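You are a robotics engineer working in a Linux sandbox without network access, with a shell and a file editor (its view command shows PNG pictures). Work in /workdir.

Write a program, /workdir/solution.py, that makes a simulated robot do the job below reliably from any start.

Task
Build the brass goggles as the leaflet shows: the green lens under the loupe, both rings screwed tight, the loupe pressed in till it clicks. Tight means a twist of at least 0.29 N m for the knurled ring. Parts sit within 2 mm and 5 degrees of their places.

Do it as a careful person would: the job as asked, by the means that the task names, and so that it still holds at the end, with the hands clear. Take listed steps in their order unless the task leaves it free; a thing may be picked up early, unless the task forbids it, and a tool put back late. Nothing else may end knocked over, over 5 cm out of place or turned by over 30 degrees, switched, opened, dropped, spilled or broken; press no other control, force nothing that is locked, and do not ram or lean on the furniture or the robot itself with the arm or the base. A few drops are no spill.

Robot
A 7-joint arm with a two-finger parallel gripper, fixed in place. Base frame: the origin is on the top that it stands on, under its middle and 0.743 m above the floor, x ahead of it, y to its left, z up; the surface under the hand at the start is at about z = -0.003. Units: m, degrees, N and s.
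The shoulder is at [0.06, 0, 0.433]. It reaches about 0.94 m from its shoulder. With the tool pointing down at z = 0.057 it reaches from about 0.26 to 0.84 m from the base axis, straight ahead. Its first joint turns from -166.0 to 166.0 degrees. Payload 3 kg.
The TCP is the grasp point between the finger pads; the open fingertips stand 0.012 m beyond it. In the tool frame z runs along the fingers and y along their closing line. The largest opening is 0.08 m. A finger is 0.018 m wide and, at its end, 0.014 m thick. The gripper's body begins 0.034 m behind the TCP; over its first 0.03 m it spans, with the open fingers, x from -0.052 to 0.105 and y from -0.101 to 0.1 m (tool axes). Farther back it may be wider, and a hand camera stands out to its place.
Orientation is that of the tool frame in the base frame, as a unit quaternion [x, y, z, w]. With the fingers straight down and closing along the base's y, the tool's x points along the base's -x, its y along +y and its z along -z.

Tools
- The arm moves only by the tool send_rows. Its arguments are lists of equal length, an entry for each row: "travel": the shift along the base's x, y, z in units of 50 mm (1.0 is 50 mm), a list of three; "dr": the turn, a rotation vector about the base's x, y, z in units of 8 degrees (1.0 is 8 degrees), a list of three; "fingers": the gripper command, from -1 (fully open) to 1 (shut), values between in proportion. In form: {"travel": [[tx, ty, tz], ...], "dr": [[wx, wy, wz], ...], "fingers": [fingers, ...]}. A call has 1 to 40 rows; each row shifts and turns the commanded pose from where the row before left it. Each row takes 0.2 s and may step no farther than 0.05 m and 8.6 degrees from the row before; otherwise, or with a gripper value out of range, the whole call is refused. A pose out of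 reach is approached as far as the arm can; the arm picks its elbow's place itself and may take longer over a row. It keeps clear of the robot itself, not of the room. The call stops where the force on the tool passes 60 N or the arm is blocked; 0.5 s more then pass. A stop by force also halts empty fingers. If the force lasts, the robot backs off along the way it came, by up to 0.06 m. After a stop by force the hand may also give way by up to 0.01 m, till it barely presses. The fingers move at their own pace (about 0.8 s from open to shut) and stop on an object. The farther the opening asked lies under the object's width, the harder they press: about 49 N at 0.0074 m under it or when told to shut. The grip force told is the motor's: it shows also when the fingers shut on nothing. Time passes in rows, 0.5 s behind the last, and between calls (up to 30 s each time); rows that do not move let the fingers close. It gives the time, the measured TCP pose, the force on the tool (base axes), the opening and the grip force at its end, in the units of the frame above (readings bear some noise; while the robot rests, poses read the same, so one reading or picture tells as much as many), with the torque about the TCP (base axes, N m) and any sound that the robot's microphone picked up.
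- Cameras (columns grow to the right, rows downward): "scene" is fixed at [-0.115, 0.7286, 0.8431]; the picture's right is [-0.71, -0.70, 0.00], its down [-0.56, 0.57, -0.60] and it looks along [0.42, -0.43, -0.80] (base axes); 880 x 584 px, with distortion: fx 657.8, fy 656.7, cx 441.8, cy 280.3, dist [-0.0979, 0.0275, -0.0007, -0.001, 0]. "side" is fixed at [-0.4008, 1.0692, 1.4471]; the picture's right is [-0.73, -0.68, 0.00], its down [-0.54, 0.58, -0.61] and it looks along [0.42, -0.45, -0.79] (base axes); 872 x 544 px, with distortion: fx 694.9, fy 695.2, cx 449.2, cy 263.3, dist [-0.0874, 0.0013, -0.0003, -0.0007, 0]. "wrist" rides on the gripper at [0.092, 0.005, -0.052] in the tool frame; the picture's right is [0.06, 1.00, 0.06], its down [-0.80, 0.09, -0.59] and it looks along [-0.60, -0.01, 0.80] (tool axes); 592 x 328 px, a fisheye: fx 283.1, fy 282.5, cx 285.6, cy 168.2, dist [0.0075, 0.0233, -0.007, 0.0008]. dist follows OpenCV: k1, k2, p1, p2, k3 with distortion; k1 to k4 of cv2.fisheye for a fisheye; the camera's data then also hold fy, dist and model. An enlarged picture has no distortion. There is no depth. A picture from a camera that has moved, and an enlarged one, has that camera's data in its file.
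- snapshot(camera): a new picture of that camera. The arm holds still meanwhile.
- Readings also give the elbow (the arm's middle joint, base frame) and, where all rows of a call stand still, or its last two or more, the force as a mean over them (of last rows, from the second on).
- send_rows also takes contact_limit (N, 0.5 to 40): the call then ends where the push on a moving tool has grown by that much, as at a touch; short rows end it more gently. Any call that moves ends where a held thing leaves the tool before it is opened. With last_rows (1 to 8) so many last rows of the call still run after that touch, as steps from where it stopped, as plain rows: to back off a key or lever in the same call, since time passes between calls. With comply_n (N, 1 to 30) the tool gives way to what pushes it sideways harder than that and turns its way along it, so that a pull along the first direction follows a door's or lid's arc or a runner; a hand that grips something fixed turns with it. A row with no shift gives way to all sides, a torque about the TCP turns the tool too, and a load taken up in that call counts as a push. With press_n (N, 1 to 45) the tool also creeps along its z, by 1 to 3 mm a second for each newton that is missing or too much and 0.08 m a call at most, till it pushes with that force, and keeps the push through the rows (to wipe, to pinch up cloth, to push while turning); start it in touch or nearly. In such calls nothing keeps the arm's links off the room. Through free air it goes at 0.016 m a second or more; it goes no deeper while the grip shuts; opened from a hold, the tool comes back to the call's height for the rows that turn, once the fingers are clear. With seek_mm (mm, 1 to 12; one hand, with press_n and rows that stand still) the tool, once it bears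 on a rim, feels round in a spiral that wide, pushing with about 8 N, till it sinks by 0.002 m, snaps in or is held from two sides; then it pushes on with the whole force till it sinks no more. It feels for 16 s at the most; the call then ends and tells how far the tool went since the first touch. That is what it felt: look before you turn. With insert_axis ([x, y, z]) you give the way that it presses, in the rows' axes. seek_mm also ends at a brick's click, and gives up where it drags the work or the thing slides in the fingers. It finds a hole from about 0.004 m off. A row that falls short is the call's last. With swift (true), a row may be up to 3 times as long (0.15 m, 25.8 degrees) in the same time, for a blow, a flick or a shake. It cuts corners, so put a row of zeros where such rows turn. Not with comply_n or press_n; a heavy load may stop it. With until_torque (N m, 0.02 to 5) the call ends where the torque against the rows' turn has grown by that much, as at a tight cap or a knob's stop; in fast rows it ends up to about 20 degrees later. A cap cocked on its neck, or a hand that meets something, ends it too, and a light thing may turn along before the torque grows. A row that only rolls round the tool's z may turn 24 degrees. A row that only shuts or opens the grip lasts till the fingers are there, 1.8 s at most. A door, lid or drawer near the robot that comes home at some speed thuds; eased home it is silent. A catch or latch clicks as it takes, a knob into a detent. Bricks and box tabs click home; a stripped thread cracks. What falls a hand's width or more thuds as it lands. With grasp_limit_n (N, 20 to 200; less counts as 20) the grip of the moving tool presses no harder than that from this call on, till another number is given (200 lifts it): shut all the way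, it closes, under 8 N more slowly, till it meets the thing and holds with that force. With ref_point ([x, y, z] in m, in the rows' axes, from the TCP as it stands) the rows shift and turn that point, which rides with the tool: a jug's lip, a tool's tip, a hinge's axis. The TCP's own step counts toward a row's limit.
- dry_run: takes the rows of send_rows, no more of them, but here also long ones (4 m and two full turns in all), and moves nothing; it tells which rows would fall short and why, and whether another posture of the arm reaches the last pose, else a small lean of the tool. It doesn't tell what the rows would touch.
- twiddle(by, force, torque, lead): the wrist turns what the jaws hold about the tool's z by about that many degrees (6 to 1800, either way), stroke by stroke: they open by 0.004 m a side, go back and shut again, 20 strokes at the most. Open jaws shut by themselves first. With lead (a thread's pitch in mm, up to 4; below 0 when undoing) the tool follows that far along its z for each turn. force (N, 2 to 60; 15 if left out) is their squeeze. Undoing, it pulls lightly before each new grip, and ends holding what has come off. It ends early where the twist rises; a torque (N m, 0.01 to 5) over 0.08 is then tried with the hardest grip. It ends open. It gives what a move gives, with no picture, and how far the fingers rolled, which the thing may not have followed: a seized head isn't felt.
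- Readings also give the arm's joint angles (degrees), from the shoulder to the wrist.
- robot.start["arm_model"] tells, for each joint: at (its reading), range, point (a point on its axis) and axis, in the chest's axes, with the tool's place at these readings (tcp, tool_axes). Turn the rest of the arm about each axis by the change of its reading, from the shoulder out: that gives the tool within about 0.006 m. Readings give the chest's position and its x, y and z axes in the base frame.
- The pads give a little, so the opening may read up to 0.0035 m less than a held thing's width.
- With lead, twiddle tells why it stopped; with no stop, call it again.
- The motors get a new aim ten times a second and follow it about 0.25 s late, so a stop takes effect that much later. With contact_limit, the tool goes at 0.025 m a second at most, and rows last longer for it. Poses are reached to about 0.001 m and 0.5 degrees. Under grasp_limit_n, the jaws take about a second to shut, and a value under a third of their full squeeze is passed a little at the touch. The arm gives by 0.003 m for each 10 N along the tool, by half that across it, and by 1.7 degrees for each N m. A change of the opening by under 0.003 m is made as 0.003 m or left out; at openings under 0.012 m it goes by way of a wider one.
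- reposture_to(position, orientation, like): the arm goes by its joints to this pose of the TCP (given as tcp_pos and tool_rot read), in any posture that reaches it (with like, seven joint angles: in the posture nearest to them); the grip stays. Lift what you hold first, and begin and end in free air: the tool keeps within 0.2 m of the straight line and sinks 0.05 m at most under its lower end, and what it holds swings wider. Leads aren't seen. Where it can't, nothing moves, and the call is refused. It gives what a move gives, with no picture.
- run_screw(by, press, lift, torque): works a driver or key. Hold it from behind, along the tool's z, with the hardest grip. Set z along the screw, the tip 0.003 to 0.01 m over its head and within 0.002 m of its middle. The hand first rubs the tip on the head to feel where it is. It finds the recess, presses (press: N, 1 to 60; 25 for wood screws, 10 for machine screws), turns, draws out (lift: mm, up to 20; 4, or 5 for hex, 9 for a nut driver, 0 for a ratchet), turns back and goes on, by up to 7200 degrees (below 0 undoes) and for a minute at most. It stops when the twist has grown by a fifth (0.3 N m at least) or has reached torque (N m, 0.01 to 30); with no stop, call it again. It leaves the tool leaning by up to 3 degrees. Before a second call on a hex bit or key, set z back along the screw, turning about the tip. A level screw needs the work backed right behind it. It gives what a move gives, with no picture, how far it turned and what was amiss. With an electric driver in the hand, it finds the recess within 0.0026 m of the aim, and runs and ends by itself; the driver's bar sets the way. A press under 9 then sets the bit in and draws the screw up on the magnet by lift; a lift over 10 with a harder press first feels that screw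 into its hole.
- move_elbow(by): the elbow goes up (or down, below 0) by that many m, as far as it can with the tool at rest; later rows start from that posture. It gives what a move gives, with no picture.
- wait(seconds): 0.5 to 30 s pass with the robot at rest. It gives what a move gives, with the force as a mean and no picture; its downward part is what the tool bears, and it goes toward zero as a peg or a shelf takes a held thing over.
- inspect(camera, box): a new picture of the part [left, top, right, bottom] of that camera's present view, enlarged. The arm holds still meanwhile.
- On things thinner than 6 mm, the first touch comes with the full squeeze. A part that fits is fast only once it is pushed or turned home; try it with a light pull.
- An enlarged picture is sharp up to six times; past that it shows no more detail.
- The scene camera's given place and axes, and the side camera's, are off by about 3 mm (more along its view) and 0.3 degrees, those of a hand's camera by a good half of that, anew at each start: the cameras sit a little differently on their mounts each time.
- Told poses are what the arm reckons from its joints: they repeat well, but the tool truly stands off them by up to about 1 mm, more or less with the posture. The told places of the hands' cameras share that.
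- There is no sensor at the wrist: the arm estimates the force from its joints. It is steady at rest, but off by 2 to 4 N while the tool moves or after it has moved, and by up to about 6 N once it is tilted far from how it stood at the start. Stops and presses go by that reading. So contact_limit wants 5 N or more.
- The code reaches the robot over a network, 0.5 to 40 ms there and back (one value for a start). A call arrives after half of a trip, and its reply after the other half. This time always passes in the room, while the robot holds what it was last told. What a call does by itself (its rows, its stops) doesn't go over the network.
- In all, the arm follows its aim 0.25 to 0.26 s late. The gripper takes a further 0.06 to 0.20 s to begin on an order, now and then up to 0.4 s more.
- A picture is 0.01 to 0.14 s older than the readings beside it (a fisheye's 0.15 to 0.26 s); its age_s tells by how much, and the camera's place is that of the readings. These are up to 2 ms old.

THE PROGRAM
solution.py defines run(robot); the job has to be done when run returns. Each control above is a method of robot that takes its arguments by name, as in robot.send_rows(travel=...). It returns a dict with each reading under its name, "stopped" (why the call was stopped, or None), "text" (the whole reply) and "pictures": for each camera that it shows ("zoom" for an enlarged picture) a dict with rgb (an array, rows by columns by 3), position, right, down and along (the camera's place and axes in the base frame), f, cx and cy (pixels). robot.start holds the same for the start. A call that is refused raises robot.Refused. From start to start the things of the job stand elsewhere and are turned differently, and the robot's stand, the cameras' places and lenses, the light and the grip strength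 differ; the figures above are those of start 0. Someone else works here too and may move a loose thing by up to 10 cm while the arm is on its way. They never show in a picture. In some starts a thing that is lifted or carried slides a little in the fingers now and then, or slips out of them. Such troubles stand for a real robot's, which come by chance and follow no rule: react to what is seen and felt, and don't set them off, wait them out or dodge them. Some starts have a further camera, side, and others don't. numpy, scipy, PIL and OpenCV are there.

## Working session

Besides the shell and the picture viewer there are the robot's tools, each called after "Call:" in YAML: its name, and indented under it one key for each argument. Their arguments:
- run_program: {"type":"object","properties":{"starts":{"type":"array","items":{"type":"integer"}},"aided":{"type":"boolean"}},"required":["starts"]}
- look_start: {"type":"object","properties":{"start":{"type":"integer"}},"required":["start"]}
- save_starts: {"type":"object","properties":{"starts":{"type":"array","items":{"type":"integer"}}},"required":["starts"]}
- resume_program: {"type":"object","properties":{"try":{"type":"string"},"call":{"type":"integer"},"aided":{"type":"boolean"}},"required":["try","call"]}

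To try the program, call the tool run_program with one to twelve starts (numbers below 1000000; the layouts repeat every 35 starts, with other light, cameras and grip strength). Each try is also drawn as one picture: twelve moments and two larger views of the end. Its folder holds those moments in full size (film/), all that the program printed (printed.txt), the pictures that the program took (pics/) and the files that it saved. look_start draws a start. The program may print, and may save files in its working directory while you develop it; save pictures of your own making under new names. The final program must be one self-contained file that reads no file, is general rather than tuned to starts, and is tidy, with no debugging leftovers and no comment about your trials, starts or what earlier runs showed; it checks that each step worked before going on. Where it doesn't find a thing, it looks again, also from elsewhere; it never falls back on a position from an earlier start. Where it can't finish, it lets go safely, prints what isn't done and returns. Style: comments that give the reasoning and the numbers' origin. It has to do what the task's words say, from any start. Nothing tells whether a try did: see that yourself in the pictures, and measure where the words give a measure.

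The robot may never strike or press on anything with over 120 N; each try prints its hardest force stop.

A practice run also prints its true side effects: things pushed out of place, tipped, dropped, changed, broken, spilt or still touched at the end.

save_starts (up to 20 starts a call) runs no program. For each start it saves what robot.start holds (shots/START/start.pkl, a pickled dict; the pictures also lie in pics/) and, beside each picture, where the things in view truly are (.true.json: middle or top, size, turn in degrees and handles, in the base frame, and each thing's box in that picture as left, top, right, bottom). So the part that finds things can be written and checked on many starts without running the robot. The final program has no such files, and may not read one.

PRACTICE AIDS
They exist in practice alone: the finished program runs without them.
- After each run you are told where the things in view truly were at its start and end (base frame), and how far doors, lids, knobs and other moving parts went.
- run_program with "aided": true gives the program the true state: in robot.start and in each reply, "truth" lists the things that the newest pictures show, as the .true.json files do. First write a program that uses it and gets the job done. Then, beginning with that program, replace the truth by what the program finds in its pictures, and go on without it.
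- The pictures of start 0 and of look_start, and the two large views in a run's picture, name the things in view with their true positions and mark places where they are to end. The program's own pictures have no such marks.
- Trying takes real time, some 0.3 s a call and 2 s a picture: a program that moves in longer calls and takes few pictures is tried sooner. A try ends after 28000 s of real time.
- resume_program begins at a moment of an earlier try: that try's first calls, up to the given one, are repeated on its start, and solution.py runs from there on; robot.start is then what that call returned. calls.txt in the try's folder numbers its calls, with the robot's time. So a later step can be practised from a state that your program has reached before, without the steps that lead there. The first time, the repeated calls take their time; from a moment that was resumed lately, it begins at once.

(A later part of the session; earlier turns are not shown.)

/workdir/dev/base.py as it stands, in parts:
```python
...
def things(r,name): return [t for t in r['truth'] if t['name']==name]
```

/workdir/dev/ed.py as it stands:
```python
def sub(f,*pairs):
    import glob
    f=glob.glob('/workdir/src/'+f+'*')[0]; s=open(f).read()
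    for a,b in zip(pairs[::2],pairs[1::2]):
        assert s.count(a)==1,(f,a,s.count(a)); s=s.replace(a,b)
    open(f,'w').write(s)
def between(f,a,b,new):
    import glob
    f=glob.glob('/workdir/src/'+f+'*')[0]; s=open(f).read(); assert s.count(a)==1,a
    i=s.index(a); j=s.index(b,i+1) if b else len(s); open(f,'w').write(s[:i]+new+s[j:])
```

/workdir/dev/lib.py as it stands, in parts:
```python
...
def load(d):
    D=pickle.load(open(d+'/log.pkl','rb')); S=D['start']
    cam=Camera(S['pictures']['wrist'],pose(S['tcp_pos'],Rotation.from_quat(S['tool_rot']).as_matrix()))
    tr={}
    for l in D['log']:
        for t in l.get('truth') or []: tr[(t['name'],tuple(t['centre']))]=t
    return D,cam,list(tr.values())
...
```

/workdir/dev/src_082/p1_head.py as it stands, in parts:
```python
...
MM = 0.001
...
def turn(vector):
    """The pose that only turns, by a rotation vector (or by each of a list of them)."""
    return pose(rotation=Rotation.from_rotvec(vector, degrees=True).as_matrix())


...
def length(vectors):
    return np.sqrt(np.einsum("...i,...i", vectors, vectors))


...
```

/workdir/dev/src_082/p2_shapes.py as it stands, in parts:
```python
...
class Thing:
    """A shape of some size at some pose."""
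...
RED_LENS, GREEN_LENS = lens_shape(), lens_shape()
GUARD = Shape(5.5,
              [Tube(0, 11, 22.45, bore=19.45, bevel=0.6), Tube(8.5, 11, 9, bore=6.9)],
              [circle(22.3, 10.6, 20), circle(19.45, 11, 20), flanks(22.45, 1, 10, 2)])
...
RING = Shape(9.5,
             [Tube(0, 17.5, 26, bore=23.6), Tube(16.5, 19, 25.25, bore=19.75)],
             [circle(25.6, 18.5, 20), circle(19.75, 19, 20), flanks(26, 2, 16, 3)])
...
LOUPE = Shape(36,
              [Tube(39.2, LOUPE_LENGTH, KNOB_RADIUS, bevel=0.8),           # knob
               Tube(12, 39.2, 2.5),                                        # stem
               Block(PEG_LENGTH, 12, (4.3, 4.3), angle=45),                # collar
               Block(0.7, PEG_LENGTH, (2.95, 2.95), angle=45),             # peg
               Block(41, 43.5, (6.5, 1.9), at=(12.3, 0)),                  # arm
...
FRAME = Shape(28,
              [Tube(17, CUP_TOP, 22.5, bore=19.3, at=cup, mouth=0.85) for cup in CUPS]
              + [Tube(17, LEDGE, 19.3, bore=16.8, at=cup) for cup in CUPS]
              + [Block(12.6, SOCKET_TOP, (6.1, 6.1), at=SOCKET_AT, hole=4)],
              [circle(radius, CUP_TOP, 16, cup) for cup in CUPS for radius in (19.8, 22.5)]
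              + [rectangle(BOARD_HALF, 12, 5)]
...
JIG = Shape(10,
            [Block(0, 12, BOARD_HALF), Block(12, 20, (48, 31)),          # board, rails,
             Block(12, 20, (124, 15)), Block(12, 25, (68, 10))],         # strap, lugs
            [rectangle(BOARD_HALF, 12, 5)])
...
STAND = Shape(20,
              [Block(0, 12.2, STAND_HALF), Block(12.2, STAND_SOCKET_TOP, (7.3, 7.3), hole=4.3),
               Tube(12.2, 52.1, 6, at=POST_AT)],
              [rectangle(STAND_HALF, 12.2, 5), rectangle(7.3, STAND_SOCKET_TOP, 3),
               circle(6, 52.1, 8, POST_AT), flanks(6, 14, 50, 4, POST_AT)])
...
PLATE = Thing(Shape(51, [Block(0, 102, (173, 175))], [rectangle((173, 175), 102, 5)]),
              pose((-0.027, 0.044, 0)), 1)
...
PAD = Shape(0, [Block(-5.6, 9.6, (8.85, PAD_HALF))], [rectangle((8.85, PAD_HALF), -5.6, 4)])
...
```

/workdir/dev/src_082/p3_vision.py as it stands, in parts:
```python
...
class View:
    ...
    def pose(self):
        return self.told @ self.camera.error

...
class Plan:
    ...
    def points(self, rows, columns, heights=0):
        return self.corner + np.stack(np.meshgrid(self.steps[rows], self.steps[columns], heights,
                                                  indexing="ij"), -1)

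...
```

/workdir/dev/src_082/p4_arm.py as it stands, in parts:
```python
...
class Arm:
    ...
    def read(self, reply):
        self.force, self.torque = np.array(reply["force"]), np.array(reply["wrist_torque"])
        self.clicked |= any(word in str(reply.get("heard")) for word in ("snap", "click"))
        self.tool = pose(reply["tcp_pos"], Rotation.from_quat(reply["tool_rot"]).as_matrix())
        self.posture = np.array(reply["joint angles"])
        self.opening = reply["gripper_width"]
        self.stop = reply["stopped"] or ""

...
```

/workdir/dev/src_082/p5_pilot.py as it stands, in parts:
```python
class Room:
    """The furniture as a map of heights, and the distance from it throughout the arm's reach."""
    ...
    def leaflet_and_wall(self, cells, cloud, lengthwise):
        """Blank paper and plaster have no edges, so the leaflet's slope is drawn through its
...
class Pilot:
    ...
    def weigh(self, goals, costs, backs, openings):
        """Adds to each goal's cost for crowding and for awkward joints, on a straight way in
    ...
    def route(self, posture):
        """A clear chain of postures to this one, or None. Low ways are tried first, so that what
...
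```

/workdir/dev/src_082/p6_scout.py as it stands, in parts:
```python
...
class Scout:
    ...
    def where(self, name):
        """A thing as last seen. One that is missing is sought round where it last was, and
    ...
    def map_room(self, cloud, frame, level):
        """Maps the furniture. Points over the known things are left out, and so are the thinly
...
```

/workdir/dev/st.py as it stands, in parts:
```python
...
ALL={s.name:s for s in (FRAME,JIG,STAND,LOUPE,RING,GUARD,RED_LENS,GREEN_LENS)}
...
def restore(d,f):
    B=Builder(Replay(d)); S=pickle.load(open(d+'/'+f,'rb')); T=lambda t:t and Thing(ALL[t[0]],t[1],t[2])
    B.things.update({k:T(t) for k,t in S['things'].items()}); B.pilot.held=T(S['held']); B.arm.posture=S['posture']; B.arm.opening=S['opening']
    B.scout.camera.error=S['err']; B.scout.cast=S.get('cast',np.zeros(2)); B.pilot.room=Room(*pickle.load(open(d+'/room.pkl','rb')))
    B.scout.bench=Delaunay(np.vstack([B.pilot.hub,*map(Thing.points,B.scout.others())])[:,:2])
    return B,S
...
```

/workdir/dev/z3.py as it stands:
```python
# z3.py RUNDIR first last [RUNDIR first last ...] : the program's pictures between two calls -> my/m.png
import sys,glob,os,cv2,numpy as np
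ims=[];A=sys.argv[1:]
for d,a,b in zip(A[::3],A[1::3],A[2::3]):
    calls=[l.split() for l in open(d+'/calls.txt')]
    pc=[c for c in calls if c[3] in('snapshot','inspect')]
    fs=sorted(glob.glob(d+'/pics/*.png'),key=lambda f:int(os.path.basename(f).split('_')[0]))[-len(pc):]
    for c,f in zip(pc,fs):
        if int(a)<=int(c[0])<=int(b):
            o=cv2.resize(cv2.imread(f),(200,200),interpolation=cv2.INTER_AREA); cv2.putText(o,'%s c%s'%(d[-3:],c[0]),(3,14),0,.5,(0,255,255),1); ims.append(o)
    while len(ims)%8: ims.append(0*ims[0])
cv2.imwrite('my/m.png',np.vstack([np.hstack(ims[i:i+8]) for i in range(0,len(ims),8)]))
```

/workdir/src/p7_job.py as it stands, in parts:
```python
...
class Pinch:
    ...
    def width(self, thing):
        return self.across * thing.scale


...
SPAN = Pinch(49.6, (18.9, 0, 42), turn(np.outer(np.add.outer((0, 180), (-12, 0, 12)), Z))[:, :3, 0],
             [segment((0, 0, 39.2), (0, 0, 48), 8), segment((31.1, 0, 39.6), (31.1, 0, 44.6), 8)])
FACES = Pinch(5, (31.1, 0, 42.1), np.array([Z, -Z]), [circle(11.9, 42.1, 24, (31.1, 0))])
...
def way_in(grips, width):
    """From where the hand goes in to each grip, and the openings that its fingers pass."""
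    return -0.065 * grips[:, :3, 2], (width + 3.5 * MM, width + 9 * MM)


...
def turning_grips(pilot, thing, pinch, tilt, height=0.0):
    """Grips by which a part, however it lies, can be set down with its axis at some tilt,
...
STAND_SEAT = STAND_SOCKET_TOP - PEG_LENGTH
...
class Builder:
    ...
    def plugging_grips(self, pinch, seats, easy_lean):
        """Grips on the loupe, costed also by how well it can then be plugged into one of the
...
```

View /workdir/my/m.png

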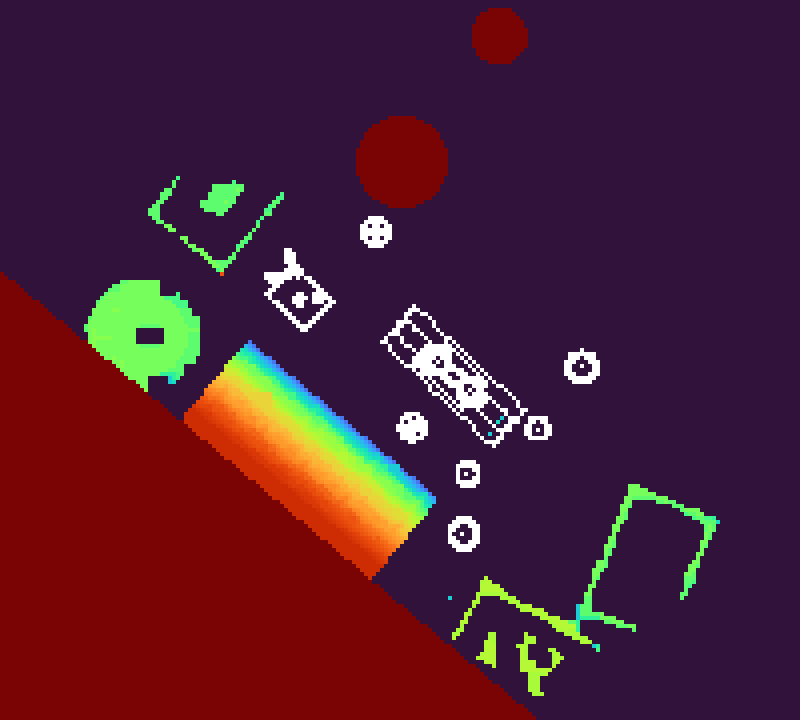

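```bash
cd /workdir && sed -n 345,386p src/p3_vision.py; sed -n 52,75p src/p6_scout.py; sed -n 120,226p src/p6_scout.py; cat dev/lib.py | head -20
```

```text
def ranged_edges(view, neighbours, pixels):
    """Points in space for a view's edge pixels: each is tried, with the colours to both its
    sides, at every distance along its ray against the neighbouring views."""
    angle = np.radians(bearing(view.edges_at(pixels, 1))) / 2
    trio = [pixels + k * np.c_[-np.sin(angle), np.cos(angle)] for k in (-2, 0, 2)]
    rays = np.stack([view.rays(each) for each in trio], 1)
    own = np.log(np.stack([sample(view.rgb, each) for each in trio], 1)[:, None] + 20)
    own -= own.mean((2, 3), keepdims=True)
    eye = view.pose[:3, 3]
    farthest = np.minimum((eye[2] + 0.04) / -rays[:, 1, 2], 1.2)
    ranges = 1 / np.linspace(1 / 0.2, 1 / farthest, 150).T
    points = eye + ranges[..., None, None] * rays[:, None]
    tolerance = 0.3 * np.abs(own[:, :, 0] - own[:, :, 2]).mean(-1) + 0.01
    votes = np.zeros(ranges.shape)
    for other in neighbours:
        there = other.project(points)
        seen = np.log(sample(other.rgb, there) + 20)
        unlike = np.abs(seen - seen.mean((2, 3), keepdims=True) - own).mean((2, 3))
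        votes += (1 - unlike / tolerance).clip(0) * sample(other.valid, there[:, :, 1])
    return points[np.arange(len(points)), votes.argmax(1), 1][votes.max(1) > 0.9]


def edge_cloud(views):
    """Points on the edges of whatever stands on the bench; a point is kept if three views
    come to it, each by itself."""
    eyes, clouds = np.array([view.pose[:3, 3] for view in views]), []
    for view, eye in zip(views, eyes):
        rows, columns = np.nonzero(cv2.Canny(view.rgb, 25, 50)
                                   * cv2.erode(view.valid, np.ones((9, 9))))
        pixels = np.c_[columns, rows][::len(rows) // 3000 + 1].astype(float)
        pixels = pixels[view.rays(pixels)[:, 2] < -0.25]
        neighbours = [views[index] for index in length(eyes - eye).argsort()[1:6]]
        clouds.append(np.vstack([np.zeros((0, 3))]
                                + [ranged_edges(view, neighbours, pixels[first:first + 100])
                                   for first in range(0, len(pixels), 100)]))
    points = np.vstack(clouds)
    near = 0.012 * cKDTree(eyes).query(points)[0]
    return points[sum(cKDTree(cloud).query(points, distance_upper_bound=near.max())[0] < near
                      for cloud in clouds) >= 3]

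    def sweep(self):
        """Plain pictures of the whole bench from two arcs round the arm's first axis. The arcs
        lie above the leaflet (0.3 high) and short of the wall; the fixed camera, which is
        aimed at the work, tells on which side of the robot the bench is."""
        scene, hub = self.arm.robot.start["pictures"]["scene"], self.pilot.hub
        sight = np.divide(scene["along"], -scene["along"][2])
        middle = bearing(scene["position"] + scene["position"][2] * sight - hub)
        bearings = middle + np.linspace(-65, 80, 9)
        here = bearing(self.arm.tool[:3, 3] - hub)
        if wrapped(here - bearings.mean()) > 0:
            bearings = bearings[::-1]
        views = []
        for azimuth, (radius, height, lean) in itertools.product(bearings, ((0.3, 0.37, 25),
                                                                           (0.42, 0.45, 10))):
            goal = (pose(hub) @ turn(azimuth * Z) @ pose((radius, 0, height))
                    @ pointing_down(180, lean))
            with contextlib.suppress(Setback):          # the robot's pole may be in the way
                self.pilot.reach(goal[None], 0)
                views.append(self.photo())
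        if len(views) < 4:
            raise Setback("the camera cannot be swept over the bench")
        return views

    def others(self, *names):
    def on_bench(self, point):
        return np.r_[point[:2], self.pilot.room.level]

    def lose(self, name, thing):
        self.things.pop(name, None)
        self.last_seen[name] = thing

    def where(self, name):
        """A thing as last seen. One that is missing is sought round where it last was, and
        then all over the bench."""
        if name not in self.things:
            if not any(self.confirm(name, guess) for guess in self.seek(name)):
                raise Setback(f"the {name} is nowhere to be seen")
            self.map_room(self.cloud, self.things["frame"], self.pilot.room.level)
        return self.things[name]

    def look_again(self, name):
        """Where a thing that was just let go has come to lie."""
        if not self.confirm(name, self.things[name]):
            self.lose(name, self.things[name])
        return self.where(name)

    def seek(self, name):
        """Yields places at which a missing thing is worth a close look, the likeliest first."""
        if name in self.last_seen:
            last = self.last_seen[name]
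            centre = self.on_bench(last.middle)
            views = [self.photo() for _ in self.viewpoints(centre, 0.3, 3)]
            guesses = self.guesses(name, views, ColourPlan(centre, 0.25, views))
            # The jig and the stand have the parts' own colours, so they are searched regardless.
            hideouts = [last.middle]
            hideouts += [self.things["jig"].point(x, 0, 35) for x in (-95, -35, 35, 95)]
            hideouts += [thing.point(0, 0, 30) for thing in self.others() if thing.shape is STAND]
            guesses += [(0.52 - 1.5 * length((point - centre)[:2]),
                         last.at(pose(point - last.middle) @ last.pose)) for point in hideouts]
            guesses.sort(key=lambda guess: -guess[0])
            yield from (guess for score, guess in guesses if score > 0.3)
        views = self.sweep()
        guesses = self.guesses(name, views, ColourPlan(self.on_bench(self.pilot.hub), REACH, views))
        yield from (guess for score, guess in guesses if score > 0.3)

    def map_room(self, cloud, frame, level):
        """Maps the furniture. Points over the known things are left out, and so are the thinly
        strewn false points that gather round them."""
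        known = np.vstack([self.pilot.hub] + [np.vstack([thing.middle, thing.points()])
                                              for thing in self.others()])
        away = cKDTree(known[:, :2]).query(cloud[:, :2])[0]
        company = cKDTree(cloud).query_ball_point(cloud, 0.02, return_length=True)
        self.cloud = cloud[(away > np.where(company < 12, 0.06, 0.012))
                           & (PLATE.distance(cloud) > 0.02)]
        self.pilot.room = Room(self.pilot.hub, level, self.cloud, frame.pose[:3, 0])

    def gauge_frame(self, guess):
        """Measures the frame, and with it the kit's size, the bench's level and the camera's
        error; tells whether the guess was the frame."""
        pads, views = [], []
        # Only views from different distances tell the frame's size from the camera's tilt.
        for _ in itertools.chain(*(self.viewpoints(guess.middle, far, 3) for far in (0.34, 0.17))):
            views.append(self.zoom(guess.middle, 0.08))
            pads = pads or [self.zoom(carried(self.arm.tool, side * 0.045 * Y), 0.02)
                            for side in (-1, 1)]
        calibrate(self.camera, pads, [], guess)
        # Only the socket tells the frame's two ends apart.
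        fits = [fit(views, guess.at(guess.pose @ turn(half * Z)), freedom(3, 4, 0, 1.5, 0.015))
                for half in (0, 180)]
        share, frame = calibrate(self.camera, pads, views, max(fits, key=lambda one: one[0])[1])
        self.things.update(frame=frame, jig=Thing(JIG, frame.pose, frame.size))
        return share > 0.45

    def take_stock(self):
        """Maps the bench and finds the frame, the loupe's stand and the parts."""
        views = self.sweep()
        plan = ColourPlan(self.pilot.hub - 3 * MM * Z, REACH, views)
        guesses = search(views, plan, FRAME, 1, freedom(3, 4, 0, 3, 0.04))
        if not guesses:
            raise Setback("the goggle frame is nowhere to be seen")
        likeliest = guesses[0][1]
        self.map_room(edge_cloud(views), likeliest, likeliest.pose[2, 3])
        if not any(self.gauge_frame(guess) for _, guess in guesses):
            raise Setback("the goggle frame is nowhere to be seen")
        # With the camera's error known, the same pictures give a truer map.
        level = self.things["frame"].pose[2, 3]
        plan = ColourPlan(self.pilot.hub + level * Z, REACH, views)
        self.cast = plan.cast
        for name in list(SHAPES)[1:]:
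            for score, guess in self.guesses(name, views, plan):
                if guess.shape in ROUND and guess.tilt < 5 and score > 0.7:
                    self.things[name] = guess
                if name in self.things or self.confirm(name, guess):
                    break
        self.map_room(edge_cloud(views), self.things["frame"], level)
        self.bench = Delaunay(np.vstack([self.pilot.hub, *map(Thing.points, self.others())])[:, :2])

    def crowding(self, spots):
        """A cost for a part to lie at each spot: for things near it, and for an awkward reach."""
        gaps = np.min([self.pilot.room.marks.query(spots[:, :2])[0]]
                      + [thing.distance(spots) for thing in (PLATE, *self.others())], 0)
        return 15 * unease(gaps, 0.12) + ((length(spots - self.pilot.hub) - 0.48) / 0.15) ** 2

    def clear_spots(self):
        """The least crowded spots on the bench, and their costs."""
        steps = np.arange(-REACH, REACH, 0.03)
        spots = self.on_bench(self.pilot.hub) + np.column_stack(grid(steps, steps, 0))
        spots = spots[self.bench.find_simplex(spots[:, :2]) >= 0]
        costs = self.crowding(spots)
        best = costs.argsort()[:20]
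        return spots[best], costs[best]
import sys,pickle,glob,time,json
sys.path.insert(0,'/workdir/dev'); from mont import mont
for _f in sorted(glob.glob('/workdir/src/p*.py')): exec(compile(open(_f).read(),_f,'exec'))
np.set_printoptions(suppress=True,precision=3,linewidth=170)
def load(d):
    D=pickle.load(open(d+'/log.pkl','rb')); S=D['start']
    cam=Camera(S['pictures']['wrist'],pose(S['tcp_pos'],Rotation.from_quat(S['tool_rot']).as_matrix()))
    tr={}
    for l in D['log']:
        for t in l.get('truth') or []: tr[(t['name'],tuple(t['centre']))]=t
    return D,cam,list(tr.values())
def mkview(cam,l): return View(cam,cam.straightened(l['pic']) if 'dist' in l['pic'] else l['pic'],l['w'])
def draw(view,things,others=()):
    im=view.rgb[:,:,::-1].astype(np.uint8).copy(); im[view.valid<.5]=im[view.valid<.5]*.7
    for t in things:
        for u in visible_edges(view,t,others)[2]: cv2.circle(im,(int(u[0]*16),int(u[1]*16)),14,(255,255,0),-1,cv2.LINE_AA,4)
    return im
```

```bash
cd /workdir && cat >> dev/lib.py <<'E'
for _s,_n in ((RED_LENS,'red lens'),(GREEN_LENS,'green lens'),(GUARD,'lens guard'),(RING,'knurled ring'),(LOUPE,'loupe'),(FRAME,'goggle frame'),(JIG,'jig'),(STAND,'loupe stand'),(PLATE.shape,'plate'),(PAD,'pad')): _s.name=_n
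E
cat > dev/r2.py <<'E'
exec(open('/workdir/dev/st.py').read())
from scipy.sparse.csgraph import connected_components
fs=[f for f in sorted(glob.glob('/workdir/runs/*/room.pkl')) if int(f.split('/')[-2][:3])>=22]
print(len(fs)); out=[]
for f in fs:
    hub,level,cloud,*a=pickle.load(open(f,'rb'))
    R=Room.__new__(Room); R.level=level
    c=cloud[(cloud[:,2]>level+.022)&(length((cloud-hub)[:,:2])<1)]
    h=R.leaflet_and_wall(c[:,:2],c,*(a or [X]))
    t=cKDTree(cloud); comp=t.query_ball_point(c,.02,return_length=True)
    m=(c[:,2]>np.maximum(h+.02,level+.12))&(length((c-hub)[:,:2])<.85)&(length((c-hub)[:,:2])>.12)
    g=c[m]; 
    if not len(g): continue
    n,l=connected_components(cKDTree(g).sparse_distance_matrix(cKDTree(g),.02))
    s=[((l==i).sum(),comp[m][l==i].max(),(g[l==i].mean(0)/MM).astype(int)) for i in range(n)]
    out+=[(k,f.split('/')[-2],cc,p) for k,cc,p in s]
    if '106_start381' in f: print(s)
import collections
print(sorted(collections.Counter(min(o[2],30) for o in out).items()))
print(len(set(o[1] for o in out)))
for o in sorted(out,key=lambda o:-o[2])[:25]: print(o)
E
python3 dev/r2.py
```

```text
105
[(np.int64(2), np.int64(60), array([ 469, -233,  120])), (np.int64(1), np.int64(1), array([ 254, -318,  217])), (np.int64(1), np.int64(60), array([697,  -7, 156])), (np.int64(9), np.int64(9), array([-165,  195,  194]))]
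[(np.int64(1), 14), (np.int64(2), 8), (np.int64(3), 8), (np.int64(4), 9), (np.int64(5), 7), (np.int64(6), 6), (np.int64(7), 3), (np.int64(8), 2), (np.int64(9), 4), (np.int64(10), 5), (np.int64(12), 2), (np.int64(13), 1), (np.int64(14), 3), (np.int64(17), 1), (np.int64(19), 1), (np.int64(20), 1), (np.int64(21), 2), (np.int64(23), 1), (np.int64(25), 1), (np.int64(27), 2), (np.int64(28), 1), (np.int64(29), 1), (30, 76)]
70
(np.int64(1), '046_start331', np.int64(290), array([ 527, -205,  126]))
(np.int64(1), '023_start163', np.int64(274), array([ 554, -118,  131]))
(np.int64(3), '022_start261', np.int64(246), array([ 520, -174,  122]))
(np.int64(1), '049_start345', np.int64(233), array([494, 314, 122]))
(np.int64(3), '031_start325', np.int64(216), array([ 578, -178,  118]))
(np.int64(3), '023_start161', np.int64(205), array([598, 333, 122]))
(np.int64(1), '027_start309', np.int64(184), array([519, 429, 116]))
(np.int64(2), '053_start351', np.int64(171), array([547, 202, 131]))
(np.int64(1), '024_start170', np.int64(164), array([496, 303, 131]))
(np.int64(1), '025_start170', np.int64(164), array([496, 303, 131]))
(np.int64(1), '026_start170', np.int64(164), array([496, 303, 131]))
(np.int64(1), '028_start312', np.int64(164), array([-109, -602,  121]))
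(np.int64(1), '049_start341', np.int64(153), array([567, 378, 181]))
(np.int64(3), '023_start165', np.int64(150), array([746, -47, 120]))
(np.int64(1), '023_start165', np.int64(145), array([721, -74, 123]))
(np.int64(1), '023_start159', np.int64(143), array([544, 412, 115]))
(np.int64(2), '024_start173', np.int64(142), array([568, 319, 117]))
(np.int64(4), '022_start142', np.int64(130), array([-188, -717,  145]))
(np.int64(2), '024_start167', np.int64(127), array([474, 366, 121]))
(np.int64(2), '049_start340', np.int64(123), array([ 670, -159,  155]))
(np.int64(1), '022_start153', np.int64(121), array([602, 552, 122]))
(np.int64(1), '024_start173', np.int64(121), array([582, 374, 132]))
(np.int64(2), '024_start167', np.int64(120), array([460, 471, 118]))
(np.int64(1), '046_start333', np.int64(118), array([539,  61, 141]))
(np.int64(2), '053_start351', np.int64(118), array([547, 173, 140]))
```

```bash
cd /workdir && cat > dev/r3.py <<'E'
exec(open('/workdir/dev/st.py').read())
import os
fs=[f for f in sorted(glob.glob('/workdir/runs/*/room.pkl')) if int(f.split('/')[-2][:3])>=22]
worst=0
for f in fs:
    d=os.path.dirname(f); hub,level,cloud,*a=pickle.load(open(f,'rb')); a=a or [X]
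    sts=sorted(int(os.path.basename(s)[2:-4]) for s in glob.glob(d+'/st*.pkl'))
    if len(sts)<2: continue
    T=[Thing(ALL[t[0]],t[1],t[2]) for t in pickle.load(open(d+'/st%d.pkl'%sts[1],'rb'))['things'].values()]
    if not T: continue
    known=np.vstack([hub]+[t.points() for t in T]); away=cKDTree(known[:,:2]).query(cloud[:,:2])[0]
    R=Room.__new__(Room); R.level=level
    k=(cloud[:,2]>level+.022)&(length((cloud-hub)[:,:2])<1)
    h=R.leaflet_and_wall(cloud[:,:2],cloud[k],*a)
    comp=cKDTree(cloud).query_ball_point(cloud,.02,return_length=True)
    m=(cloud[:,2]>np.maximum(h+.02,level+.1))&(comp<12)&(away<.2)&(length(cloud[:,:2]-(-.16,.17))>.06)
    gone=(comp<12)&(away<.6*cloud[:,2])
    if m.any() or gone.sum()>20: print(d[-12:],'sparse tall',m.sum(),'of them gone',(m&gone).sum(),'others gone',(gone&~m).sum(),'/',(cloud[:,2]>.1).sum(),[(int(x/MM),int(z/MM)) for x,z in zip(away[m],cloud[m,2])][:5])
E
python3 dev/r3.py
```

```text
022_start140 sparse tall 3 of them gone 0 others gone 0 / 5570 [(116, 125), (115, 122), (113, 123)]
022_start142 sparse tall 6 of them gone 0 others gone 0 / 1041 [(143, 98), (131, 134), (130, 132), (138, 94), (106, 127)]
022_start147 sparse tall 2 of them gone 0 others gone 1 / 1751 [(188, 97), (189, 99)]
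022_start151 sparse tall 1 of them gone 0 others gone 0 / 2241 [(65, 94)]
023_start159 sparse tall 3 of them gone 0 others gone 2 / 3521 [(100, 122), (98, 126), (98, 126)]
023_start163 sparse tall 4 of them gone 0 others gone 5 / 4849 [(105, 129), (194, 103), (193, 102), (189, 106)]
023_start165 sparse tall 3 of them gone 0 others gone 1 / 2377 [(149, 132), (148, 132), (146, 133)]
024_start180 sparse tall 1 of them gone 0 others gone 0 / 5157 [(152, 124)]
028_start308 sparse tall 8 of them gone 0 others gone 4 / 4599 [(172, 128), (159, 118), (166, 120), (169, 131), (113, 108)]
028_start312 sparse tall 4 of them gone 0 others gone 0 / 1552 [(167, 105), (167, 106), (172, 107), (118, 140)]
028_start315 sparse tall 5 of them gone 0 others gone 0 / 4485 [(121, 131), (123, 130), (124, 131), (122, 130), (125, 130)]
031_start319 sparse tall 2 of them gone 0 others gone 0 / 3310 [(116, 99), (112, 98)]
046_start333 sparse tall 1 of them gone 0 others gone 0 / 6381 [(137, 148)]
046_start336 sparse tall 1 of them gone 0 others gone 0 / 2697 [(176, 132)]
046_start338 sparse tall 2 of them gone 1 others gone 0 / 4567 [(84, 153), (114, 122)]
049_start343 sparse tall 1 of them gone 0 others gone 0 / 4325 [(199, 189)]
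049_start347 sparse tall 1 of them gone 1 others gone 0 / 2199 [(104, 306)]
049_start348 sparse tall 2 of them gone 0 others gone 0 / 3642 [(161, 169), (162, 169)]
053_start349 sparse tall 6 of them gone 0 others gone 0 / 5420 [(106, 101), (89, 97), (103, 102), (103, 103), (102, 100)]
053_start350 sparse tall 8 of them gone 0 others gone 0 / 5126 [(177, 97), (89, 123), (94, 133), (88, 122), (92, 125)]
053_start352 sparse tall 15 of them gone 0 others gone 0 / 525 [(122, 155), (121, 154), (111, 123), (122, 122), (105, 149)]
053_start354 sparse tall 1 of them gone 1 others gone 0 / 3237 [(112, 339)]
106_start381 sparse tall 1 of them gone 1 others gone 0 / 7728 [(83, 217)]
```

```bash
cd /workdir && python3 - <<'E'
import sys; sys.path.insert(0,'dev')
from ed import *
sub('p6','''        strewn false points that gather round them."""''','''        strewn false points that fan out above them along the lines of sight."""''',
'''        self.cloud = cloud[(away > np.where(company < 12, 0.06, 0.012))
''','''        fan = np.maximum(0.06, 0.6 * (cloud[:, 2] - level))
        self.cloud = cloud[(away > np.where(company < 12, fan, 0.012))
''')
E
cat > dev/r1.py <<'E'
exec(open('/workdir/dev/st.py').read())
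d='/workdir/runs/106_start381'
B,S=restore(d,'sb106.pkl'); p=B.pilot
hub,level,cloud,*a=pickle.load(open(d+'/room.pkl','rb'))
B.scout.map_room(cloud,B.things['frame'],level)
stand=B.things['stand']
seats=(stand.pose @ pose(STAND_SEAT * stand.scale * Z) @ turn(np.outer((45, 135, 225, 315), Z)))
th=B.things['loupe']
for nm,pin,(g,c) in (('span',SPAN,B.plugging_grips(SPAN,seats,45)),('faces',FACES,turning_grips(p,th,FACES,90))):
    c,Q=p.weigh(g,c,*way_in(g,pin.width(th))); i=c.argmin(); print(nm,np.isfinite(c).sum(),c[i],np.isfinite(c[i]) and p.route(Q[i]) is not None)
E
python3 dev/r1.py
```

```text
span 0 inf False
faces 3 13.227462803414795 True
```

```bash
cd /workdir && cat src/p*.py > solution.py && python3 -c "import solution" && awk 'length>100' solution.py | wc -l && md5sum solution.py && cp solution.py dev/final_107.py && diff dev/final_082.py solution.py
```

```text
0
59ab0b652afa95cb1d8615ff044def0f  solution.py
1363c1363
<         strewn false points that gather round them."""
---
>         strewn false points that fan out above them along the lines of sight."""
1368c1368,1369
<         self.cloud = cloud[(away > np.where(company < 12, 0.06, 0.012))
---
>         fan = np.maximum(0.06, 0.6 * (cloud[:, 2] - level))
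>         self.cloud = cloud[(away > np.where(company < 12, fan, 0.012))
1589,1590c1590
<         # A part that is not lying may sit in something, so it is drawn out along its axis.
<         arm.shift(0.04 * (seen.pose[:3, 2] if seen.tilt < 45 else Z), speed=0.04)
---
>         self.lift(seen)
1591a1592,1604
> 
>     def lift(self, thing):
>         """A part that is not lying may sit in something, so it is drawn out along its axis. The
>         loupe is first righted about its peg, which wedges in a socket as long as it leans."""
>         arm, axis = self.arm, thing.pose[:3, 2] if thing.tilt < 45 else Z
>         if thing.shape is LOUPE and thing.tilt < 45:
>             peg = pose(thing.point(*PEG.centre))
>             arm.line(peg @ turn(np.degrees(np.cross(axis, Z))) @ inverse(peg) @ arm.aim, 0.01)
>             axis = Z
>         # A stop takes effect about 20 N late, which still keeps under the arm's own at 60.
>         if not arm.shift(0.04 * axis, speed=0.025, contact_limit=25):
>             self.let_go()
>             raise Setback(f"the {self.taken[0]} does not come free")
```

Call:
run_program:
  starts: [383,385,387,388,389,390,391,392,393,394]

```text
start 383: the program ran to its end; ended at 1559 s after 877 calls; force stops 0; side effects: none; picture: runs/107_start383/film.png
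truly, at the start (base frame, m): red lens middle [0.312, 0.757, 0.001], turned 125.0 degrees; lens guard middle [0.434, 0.727, -0.002], turned -13.0 degrees; green lens middle [0.461, 0.59, 0.001], turned -137.0 degrees; lens guard middle [0.237, 0.39, -0.002], turned -96.0 degrees; knurled ring middle [0.227, 0.608, 0.002], turned -70.0 degrees; knurled ring middle [0.454, 0.37, 0.002], turned 105.0 degrees; clip-on loupe middle [0.282, 0.294, 0.003], turned 26.0 degrees; goggle frame middle [0.335, 0.516, 0.017], turned -93.0 degrees; leaflet middle [0.626, 0.473, 0.127], turned -96.0 degrees
truly, at the end (base frame, m): red lens middle [0.334, 0.552, 0.029], turned 161.0 degrees; lens guard middle [0.334, 0.552, 0.035], turned 84.0 degrees; green lens middle [0.329, 0.48, 0.029], turned -130.0 degrees; lens guard middle [0.329, 0.48, 0.035], turned -152.0 degrees; knurled ring middle [0.33, 0.48, 0.033], turned 133.0 degrees; knurled ring middle [0.334, 0.552, 0.033], turned 42.0 degrees; clip-on loupe middle [0.338, 0.47, 0.037], turned -94.0 degrees; goggle frame middle [0.335, 0.516, 0.017], turned -94.0 degrees; leaflet middle [0.626, 0.473, 0.127], turned -96.0 degrees
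The goggles are built.

start 385: the program ran to its end; ended at 1053 s after 608 calls; force stops 0; side effects: none; picture: runs/107_start385/film.png
truly, at the start (base frame, m): red lens middle [0.151, 0.378, 0.005], turned -117.0 degrees; lens guard middle [0.151, 0.482, 0.003], turned -40.0 degrees; green lens middle [0.285, 0.625, 0.005], turned -166.0 degrees; lens guard middle [0.255, 0.128, 0.003], turned 128.0 degrees; knurled ring middle [0.371, 0.475, 0.007], turned 155.0 degrees; knurled ring middle [0.362, 0.376, 0.007], turned 155.0 degrees; clip-on loupe middle [0.33, 0.117, 0.008], turned 155.0 degrees; gold filament spool middle [0.603, -0.013, 0.027], turned -89.0 degrees; rivet box middle [0.374, -0.119, 0.021], turned 14.0 degrees
truly, at the end (base frame, m): red lens middle [0.277, 0.425, 0.036], turned -130.0 degrees; lens guard middle [0.281, 0.346, 0.042], turned -87.0 degrees; green lens middle [0.281, 0.346, 0.036], turned -179.0 degrees; lens guard middle [0.277, 0.425, 0.042], turned 95.0 degrees; knurled ring middle [0.281, 0.346, 0.041], turned 178.0 degrees; knurled ring middle [0.277, 0.425, 0.041], turned -173.0 degrees; clip-on loupe middle [0.292, 0.337, 0.045], turned -87.0 degrees; goggle frame middle [0.282, 0.385, 0.023], turned -87.0 degrees; leaflet middle [0.52, 0.476, 0.139], turned -85.0 degrees; offcut box middle [0.231, 0.842, 0.027], turned 64.0 degrees
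The goggles are built.

start 387: the program ran to its end; ended at 1255 s after 687 calls; force stops 0; side effects: none; picture: runs/107_start387/film.png
truly, at the start (base frame, m): red lens middle [0.0, -0.204, 0.001], turned 128.0 degrees; lens guard middle [0.187, -0.559, -0.001], turned -58.0 degrees; green lens middle [0.102, -0.789, 0.001], turned -59.0 degrees; lens guard middle [0.175, -0.369, -0.001], turned 122.0 degrees; knurled ring middle [0.287, -0.679, 0.003], turned 63.0 degrees; knurled ring middle [-0.164, -0.521, 0.003], turned 163.0 degrees; clip-on loupe middle [0.142, -0.46, 0.004], turned 67.0 degrees; goggle frame middle [0.088, -0.581, 0.018], turned 132.0 degrees
truly, at the end (base frame, m): red lens middle [0.117, -0.608, 0.031], turned 46.0 degrees; lens guard middle [0.116, -0.608, 0.037], turned -40.0 degrees; green lens middle [0.066, -0.551, 0.031], turned -50.0 degrees; lens guard middle [0.065, -0.551, 0.037], turned 65.0 degrees; knurled ring middle [0.116, -0.608, 0.036], turned -48.0 degrees; knurled ring middle [0.065, -0.551, 0.036], turned 75.0 degrees; clip-on loupe middle [0.052, -0.551, 0.039], turned 131.0 degrees; goggle frame middle [0.089, -0.582, 0.018], turned 132.0 degrees; leaflet middle [-0.076, -0.84, 0.117], turned 138.0 degrees
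The goggles are built.

start 388: the program ran to its end; ended at 991 s after 546 calls; force stops 0; side effects: none; picture: runs/107_start388/film.png
truly, at the start (base frame, m): red lens middle [0.266, 0.206, -0.001], turned -68.0 degrees; lens guard middle [0.398, 0.403, -0.003], turned 167.0 degrees; green lens middle [0.24, 0.321, -0.001], turned 100.0 degrees; lens guard middle [0.363, 0.554, -0.003], turned -172.0 degrees; knurled ring middle [0.298, 0.737, 0.001], turned 68.0 degrees; knurled ring middle [0.104, 0.48, 0.001], turned -71.0 degrees; clip-on loupe middle [0.382, 0.521, 0.002], turned -142.0 degrees; gold filament spool middle [0.548, 0.055, 0.023], turned -104.0 degrees; rivet box middle [0.288, -0.001, 0.017], turned 5.0 degrees; leaflet middle [0.562, 0.433, 0.129], turned -92.0 degrees
truly, at the end (base frame, m): red lens middle [0.285, 0.524, 0.028], turned 50.0 degrees; lens guard middle [0.28, 0.452, 0.033], turned -153.0 degrees; green lens middle [0.281, 0.453, 0.028], turned 137.0 degrees; lens guard middle [0.285, 0.524, 0.033], turned -152.0 degrees; knurled ring middle [0.285, 0.524, 0.032], turned -26.0 degrees; knurled ring middle [0.28, 0.453, 0.032], turned -177.0 degrees; clip-on loupe middle [0.289, 0.444, 0.035], turned -93.0 degrees; goggle frame middle [0.285, 0.488, 0.015], turned -93.0 degrees; leaflet middle [0.562, 0.433, 0.129], turned -92.0 degrees
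The goggles are built.

start 389: the program ran to its end; ended at 958 s after 527 calls; force stops 0; side effects: none; picture: runs/107_start389/film.png
truly, at the start (base frame, m): red lens middle [0.265, 0.413, 0.004], turned 98.0 degrees; lens guard middle [0.174, 0.22, 0.002], turned -127.0 degrees; green lens middle [0.113, 0.406, 0.004], turned -101.0 degrees; lens guard middle [0.571, 0.204, 0.002], turned -93.0 degrees; knurled ring middle [0.446, 0.173, 0.006], turned 132.0 degrees; knurled ring middle [0.449, 0.335, 0.006], turned -37.0 degrees; clip-on loupe middle [0.707, 0.164, 0.007], turned -142.0 degrees; goggle frame middle [0.396, 0.274, 0.021], turned -7.0 degrees
truly, at the end (base frame, m): red lens middle [0.36, 0.277, 0.033], turned 79.0 degrees; lens guard middle [0.36, 0.276, 0.039], turned -123.0 degrees; green lens middle [0.433, 0.267, 0.033], turned -152.0 degrees; lens guard middle [0.433, 0.267, 0.039], turned -68.0 degrees; knurled ring middle [0.433, 0.267, 0.037], turned 32.0 degrees; knurled ring middle [0.36, 0.276, 0.037], turned -127.0 degrees; clip-on loupe middle [0.443, 0.275, 0.041], turned -8.0 degrees; goggle frame middle [0.397, 0.274, 0.021], turned -8.0 degrees; leaflet middle [0.387, 0.578, 0.134], turned -4.0 degrees
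The goggles are built.

start 390: the program ran to its end; ended at 982 s after 554 calls; force stops 0; side effects: none; picture: runs/107_start390/film.png
truly, at the start (base frame, m): red lens middle [0.209, 0.605, 0.001], turned -116.0 degrees; lens guard middle [0.381, 0.482, -0.002], turned -117.0 degrees; green lens middle [0.415, 0.17, 0.001], turned -37.0 degrees; lens guard middle [0.318, 0.03, -0.002], turned -57.0 degrees; knurled ring middle [0.399, 0.63, 0.003], turned -107.0 degrees; knurled ring middle [0.31, 0.199, 0.003], turned 138.0 degrees; clip-on loupe middle [0.349, 0.535, 0.004], turned -165.0 degrees; leaflet middle [0.56, 0.402, 0.119], turned -86.0 degrees; goggle frame middle [0.267, 0.373, 0.019], turned -83.0 degrees
truly, at the end (base frame, m): red lens middle [0.26, 0.413, 0.033], turned -131.0 degrees; lens guard middle [0.26, 0.413, 0.039], turned 86.0 degrees; green lens middle [0.268, 0.333, 0.033], turned 12.0 degrees; lens guard middle [0.268, 0.333, 0.039], turned -90.0 degrees; knurled ring middle [0.26, 0.413, 0.038], turned 47.0 degrees; knurled ring middle [0.268, 0.332, 0.038], turned -22.0 degrees; clip-on loupe middle [0.279, 0.324, 0.041], turned -84.0 degrees; goggle frame middle [0.267, 0.373, 0.019], turned -84.0 degrees; leaflet middle [0.56, 0.402, 0.119], turned -86.0 degrees
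The goggles are built.

start 391: the program ran to its end; ended at 1005 s after 564 calls; force stops 0; side effects: none; picture: runs/107_start391/film.png
truly, at the start (base frame, m): red lens middle [0.244, 0.652, 0.008], turned 99.0 degrees; lens guard middle [0.305, 0.075, 0.005], turned -7.0 degrees; green lens middle [0.461, 0.018, 0.008], turned -67.0 degrees; lens guard middle [0.087, 0.408, 0.005], turned -137.0 degrees; knurled ring middle [0.256, 0.517, 0.009], turned 149.0 degrees; knurled ring middle [0.147, 0.442, 0.009], turned -109.0 degrees; clip-on loupe middle [0.492, 0.063, 0.01], turned -128.0 degrees; goggle frame middle [0.294, 0.335, 0.026], turned -90.0 degrees; leaflet middle [0.529, 0.429, 0.129], turned -92.0 degrees
truly, at the end (base frame, m): red lens middle [0.292, 0.376, 0.04], turned 79.0 degrees; lens guard middle [0.291, 0.376, 0.046], turned -32.0 degrees; green lens middle [0.291, 0.294, 0.04], turned 0.0 degrees; lens guard middle [0.29, 0.294, 0.046], turned -151.0 degrees; knurled ring middle [0.291, 0.376, 0.044], turned 53.0 degrees; knurled ring middle [0.29, 0.294, 0.044], turned 141.0 degrees; clip-on loupe middle [0.3, 0.284, 0.048], turned -91.0 degrees; goggle frame middle [0.294, 0.335, 0.026], turned -91.0 degrees; leaflet middle [0.529, 0.429, 0.129], turned -92.0 degrees
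The goggles are built.

start 392: the program ran to its end; ended at 1167 s after 649 calls; force stops 0; side effects: none; picture: runs/107_start392/film.png
truly, at the start (base frame, m): red lens middle [0.152, 0.327, 0.002], turned -177.0 degrees; lens guard middle [0.117, 0.503, -0.001], turned 5.0 degrees; green lens middle [0.332, 0.677, 0.002], turned -78.0 degrees; lens guard middle [0.192, 0.444, -0.001], turned 6.0 degrees; knurled ring middle [0.403, 0.525, 0.003], turned -84.0 degrees; knurled ring middle [0.416, 0.461, 0.003], turned -90.0 degrees; clip-on loupe middle [0.375, 0.191, 0.011], turned -9.0 degrees; goggle frame middle [0.284, 0.524, 0.018], turned -87.0 degrees
truly, at the end (base frame, m): 
Stopped because the hand finds no room there. Not done: stand the loupe up; try both rings again; click the loupe in; take the hand away

start 393: the program ran to its end; ended at 961 s after 521 calls; force stops 0; side effects: none; picture: runs/107_start393/film.png
truly, at the start (base frame, m): red lens middle [0.438, 0.359, 0.003], turned -18.0 degrees; lens guard middle [0.286, 0.587, 0.0], turned 65.0 degrees; green lens middle [0.21, 0.467, 0.003], turned 95.0 degrees; lens guard middle [0.409, 0.639, 0.0], turned 33.0 degrees; knurled ring middle [0.391, 0.053, 0.004], turned 118.0 degrees; knurled ring middle [0.4, 0.211, 0.004], turned -156.0 degrees; clip-on loupe middle [0.336, 0.133, 0.006], turned 3.0 degrees; goggle frame middle [0.323, 0.422, 0.02], turned -91.0 degrees; leaflet middle [0.632, 0.507, 0.133], turned -90.0 degrees
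truly, at the end (base frame, m): red lens middle [0.322, 0.46, 0.034], turned -3.0 degrees; lens guard middle [0.319, 0.383, 0.039], turned 26.0 degrees; green lens middle [0.319, 0.383, 0.034], turned 75.0 degrees; lens guard middle [0.322, 0.461, 0.039], turned 25.0 degrees; knurled ring middle [0.321, 0.461, 0.038], turned 179.0 degrees; knurled ring middle [0.319, 0.383, 0.038], turned -51.0 degrees; clip-on loupe middle [0.328, 0.373, 0.042], turned -92.0 degrees; goggle frame middle [0.323, 0.422, 0.02], turned -92.0 degrees; leaflet middle [0.632, 0.507, 0.133], turned -90.0 degrees
The goggles are built.

start 394: the program ran to its end; ended at 1033 s after 669 calls; force stops 0; side effects: none; picture: runs/107_start394/film.png
truly, at the start (base frame, m): red lens middle [0.24, 0.702, 0.003], turned 33.0 degrees; lens guard middle [0.063, 0.485, 0.0], turned 4.0 degrees; green lens middle [0.354, 0.469, 0.003], turned -126.0 degrees; lens guard middle [0.353, 0.313, 0.0], turned -106.0 degrees; knurled ring middle [0.072, 0.616, 0.004], turned -16.0 degrees; knurled ring middle [0.137, 0.458, 0.004], turned 164.0 degrees; clip-on loupe middle [0.122, 0.354, 0.006], turned -13.0 degrees; goggle frame middle [0.237, 0.488, 0.02], turned -89.0 degrees
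truly, at the end (base frame, m): red lens middle [0.234, 0.526, 0.033], turned 23.0 degrees; lens guard middle [0.234, 0.451, 0.038], turned -15.0 degrees; green lens middle [0.234, 0.451, 0.033], turned -115.0 degrees; lens guard middle [0.234, 0.526, 0.038], turned -90.0 degrees; knurled ring middle [0.234, 0.526, 0.037], turned -144.0 degrees; knurled ring middle [0.234, 0.45, 0.037], turned 38.0 degrees; clip-on loupe middle [0.243, 0.441, 0.04], turned -90.0 degrees; goggle frame middle [0.237, 0.488, 0.02], turned -90.0 degrees; leaflet middle [0.532, 0.481, 0.126], turned -84.0 degrees
The goggles are built.
```

```bash
cd /workdir; python3 - <<'E'
c=[l.split() for l in open('runs/107_start392/calls.txt')]
s=''.join({'send_rows':'s','wait':'w','inspect':'i','reposture_to':'r','snapshot':'p'}.get(x[3],'?') for x in c)
for k in range(400,len(s),50): print(k+1,s[k:k+50])
print([x for x in c if len(x)>4][:10])
E
python3 dev/z3.py runs/107_start392 440 649
```

```text
401 sssssssssssssssssssssssssssssssrwirwirwissssswirrw
451 ssrwprwprwprwirrrwirrrwirrwissssswirrrrrwirrrwisss
501 ssrrwirwirwirrrrwissssswiwrssssrrwprwprrwprwirwirr
551 wirrrrrrwissssswiwrssssrrwprwprrwprwirwirwirrwisss
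601 sswiwrssssrwprrrwprwprwirwirwirrrrwissssswiwrssss
[]
```

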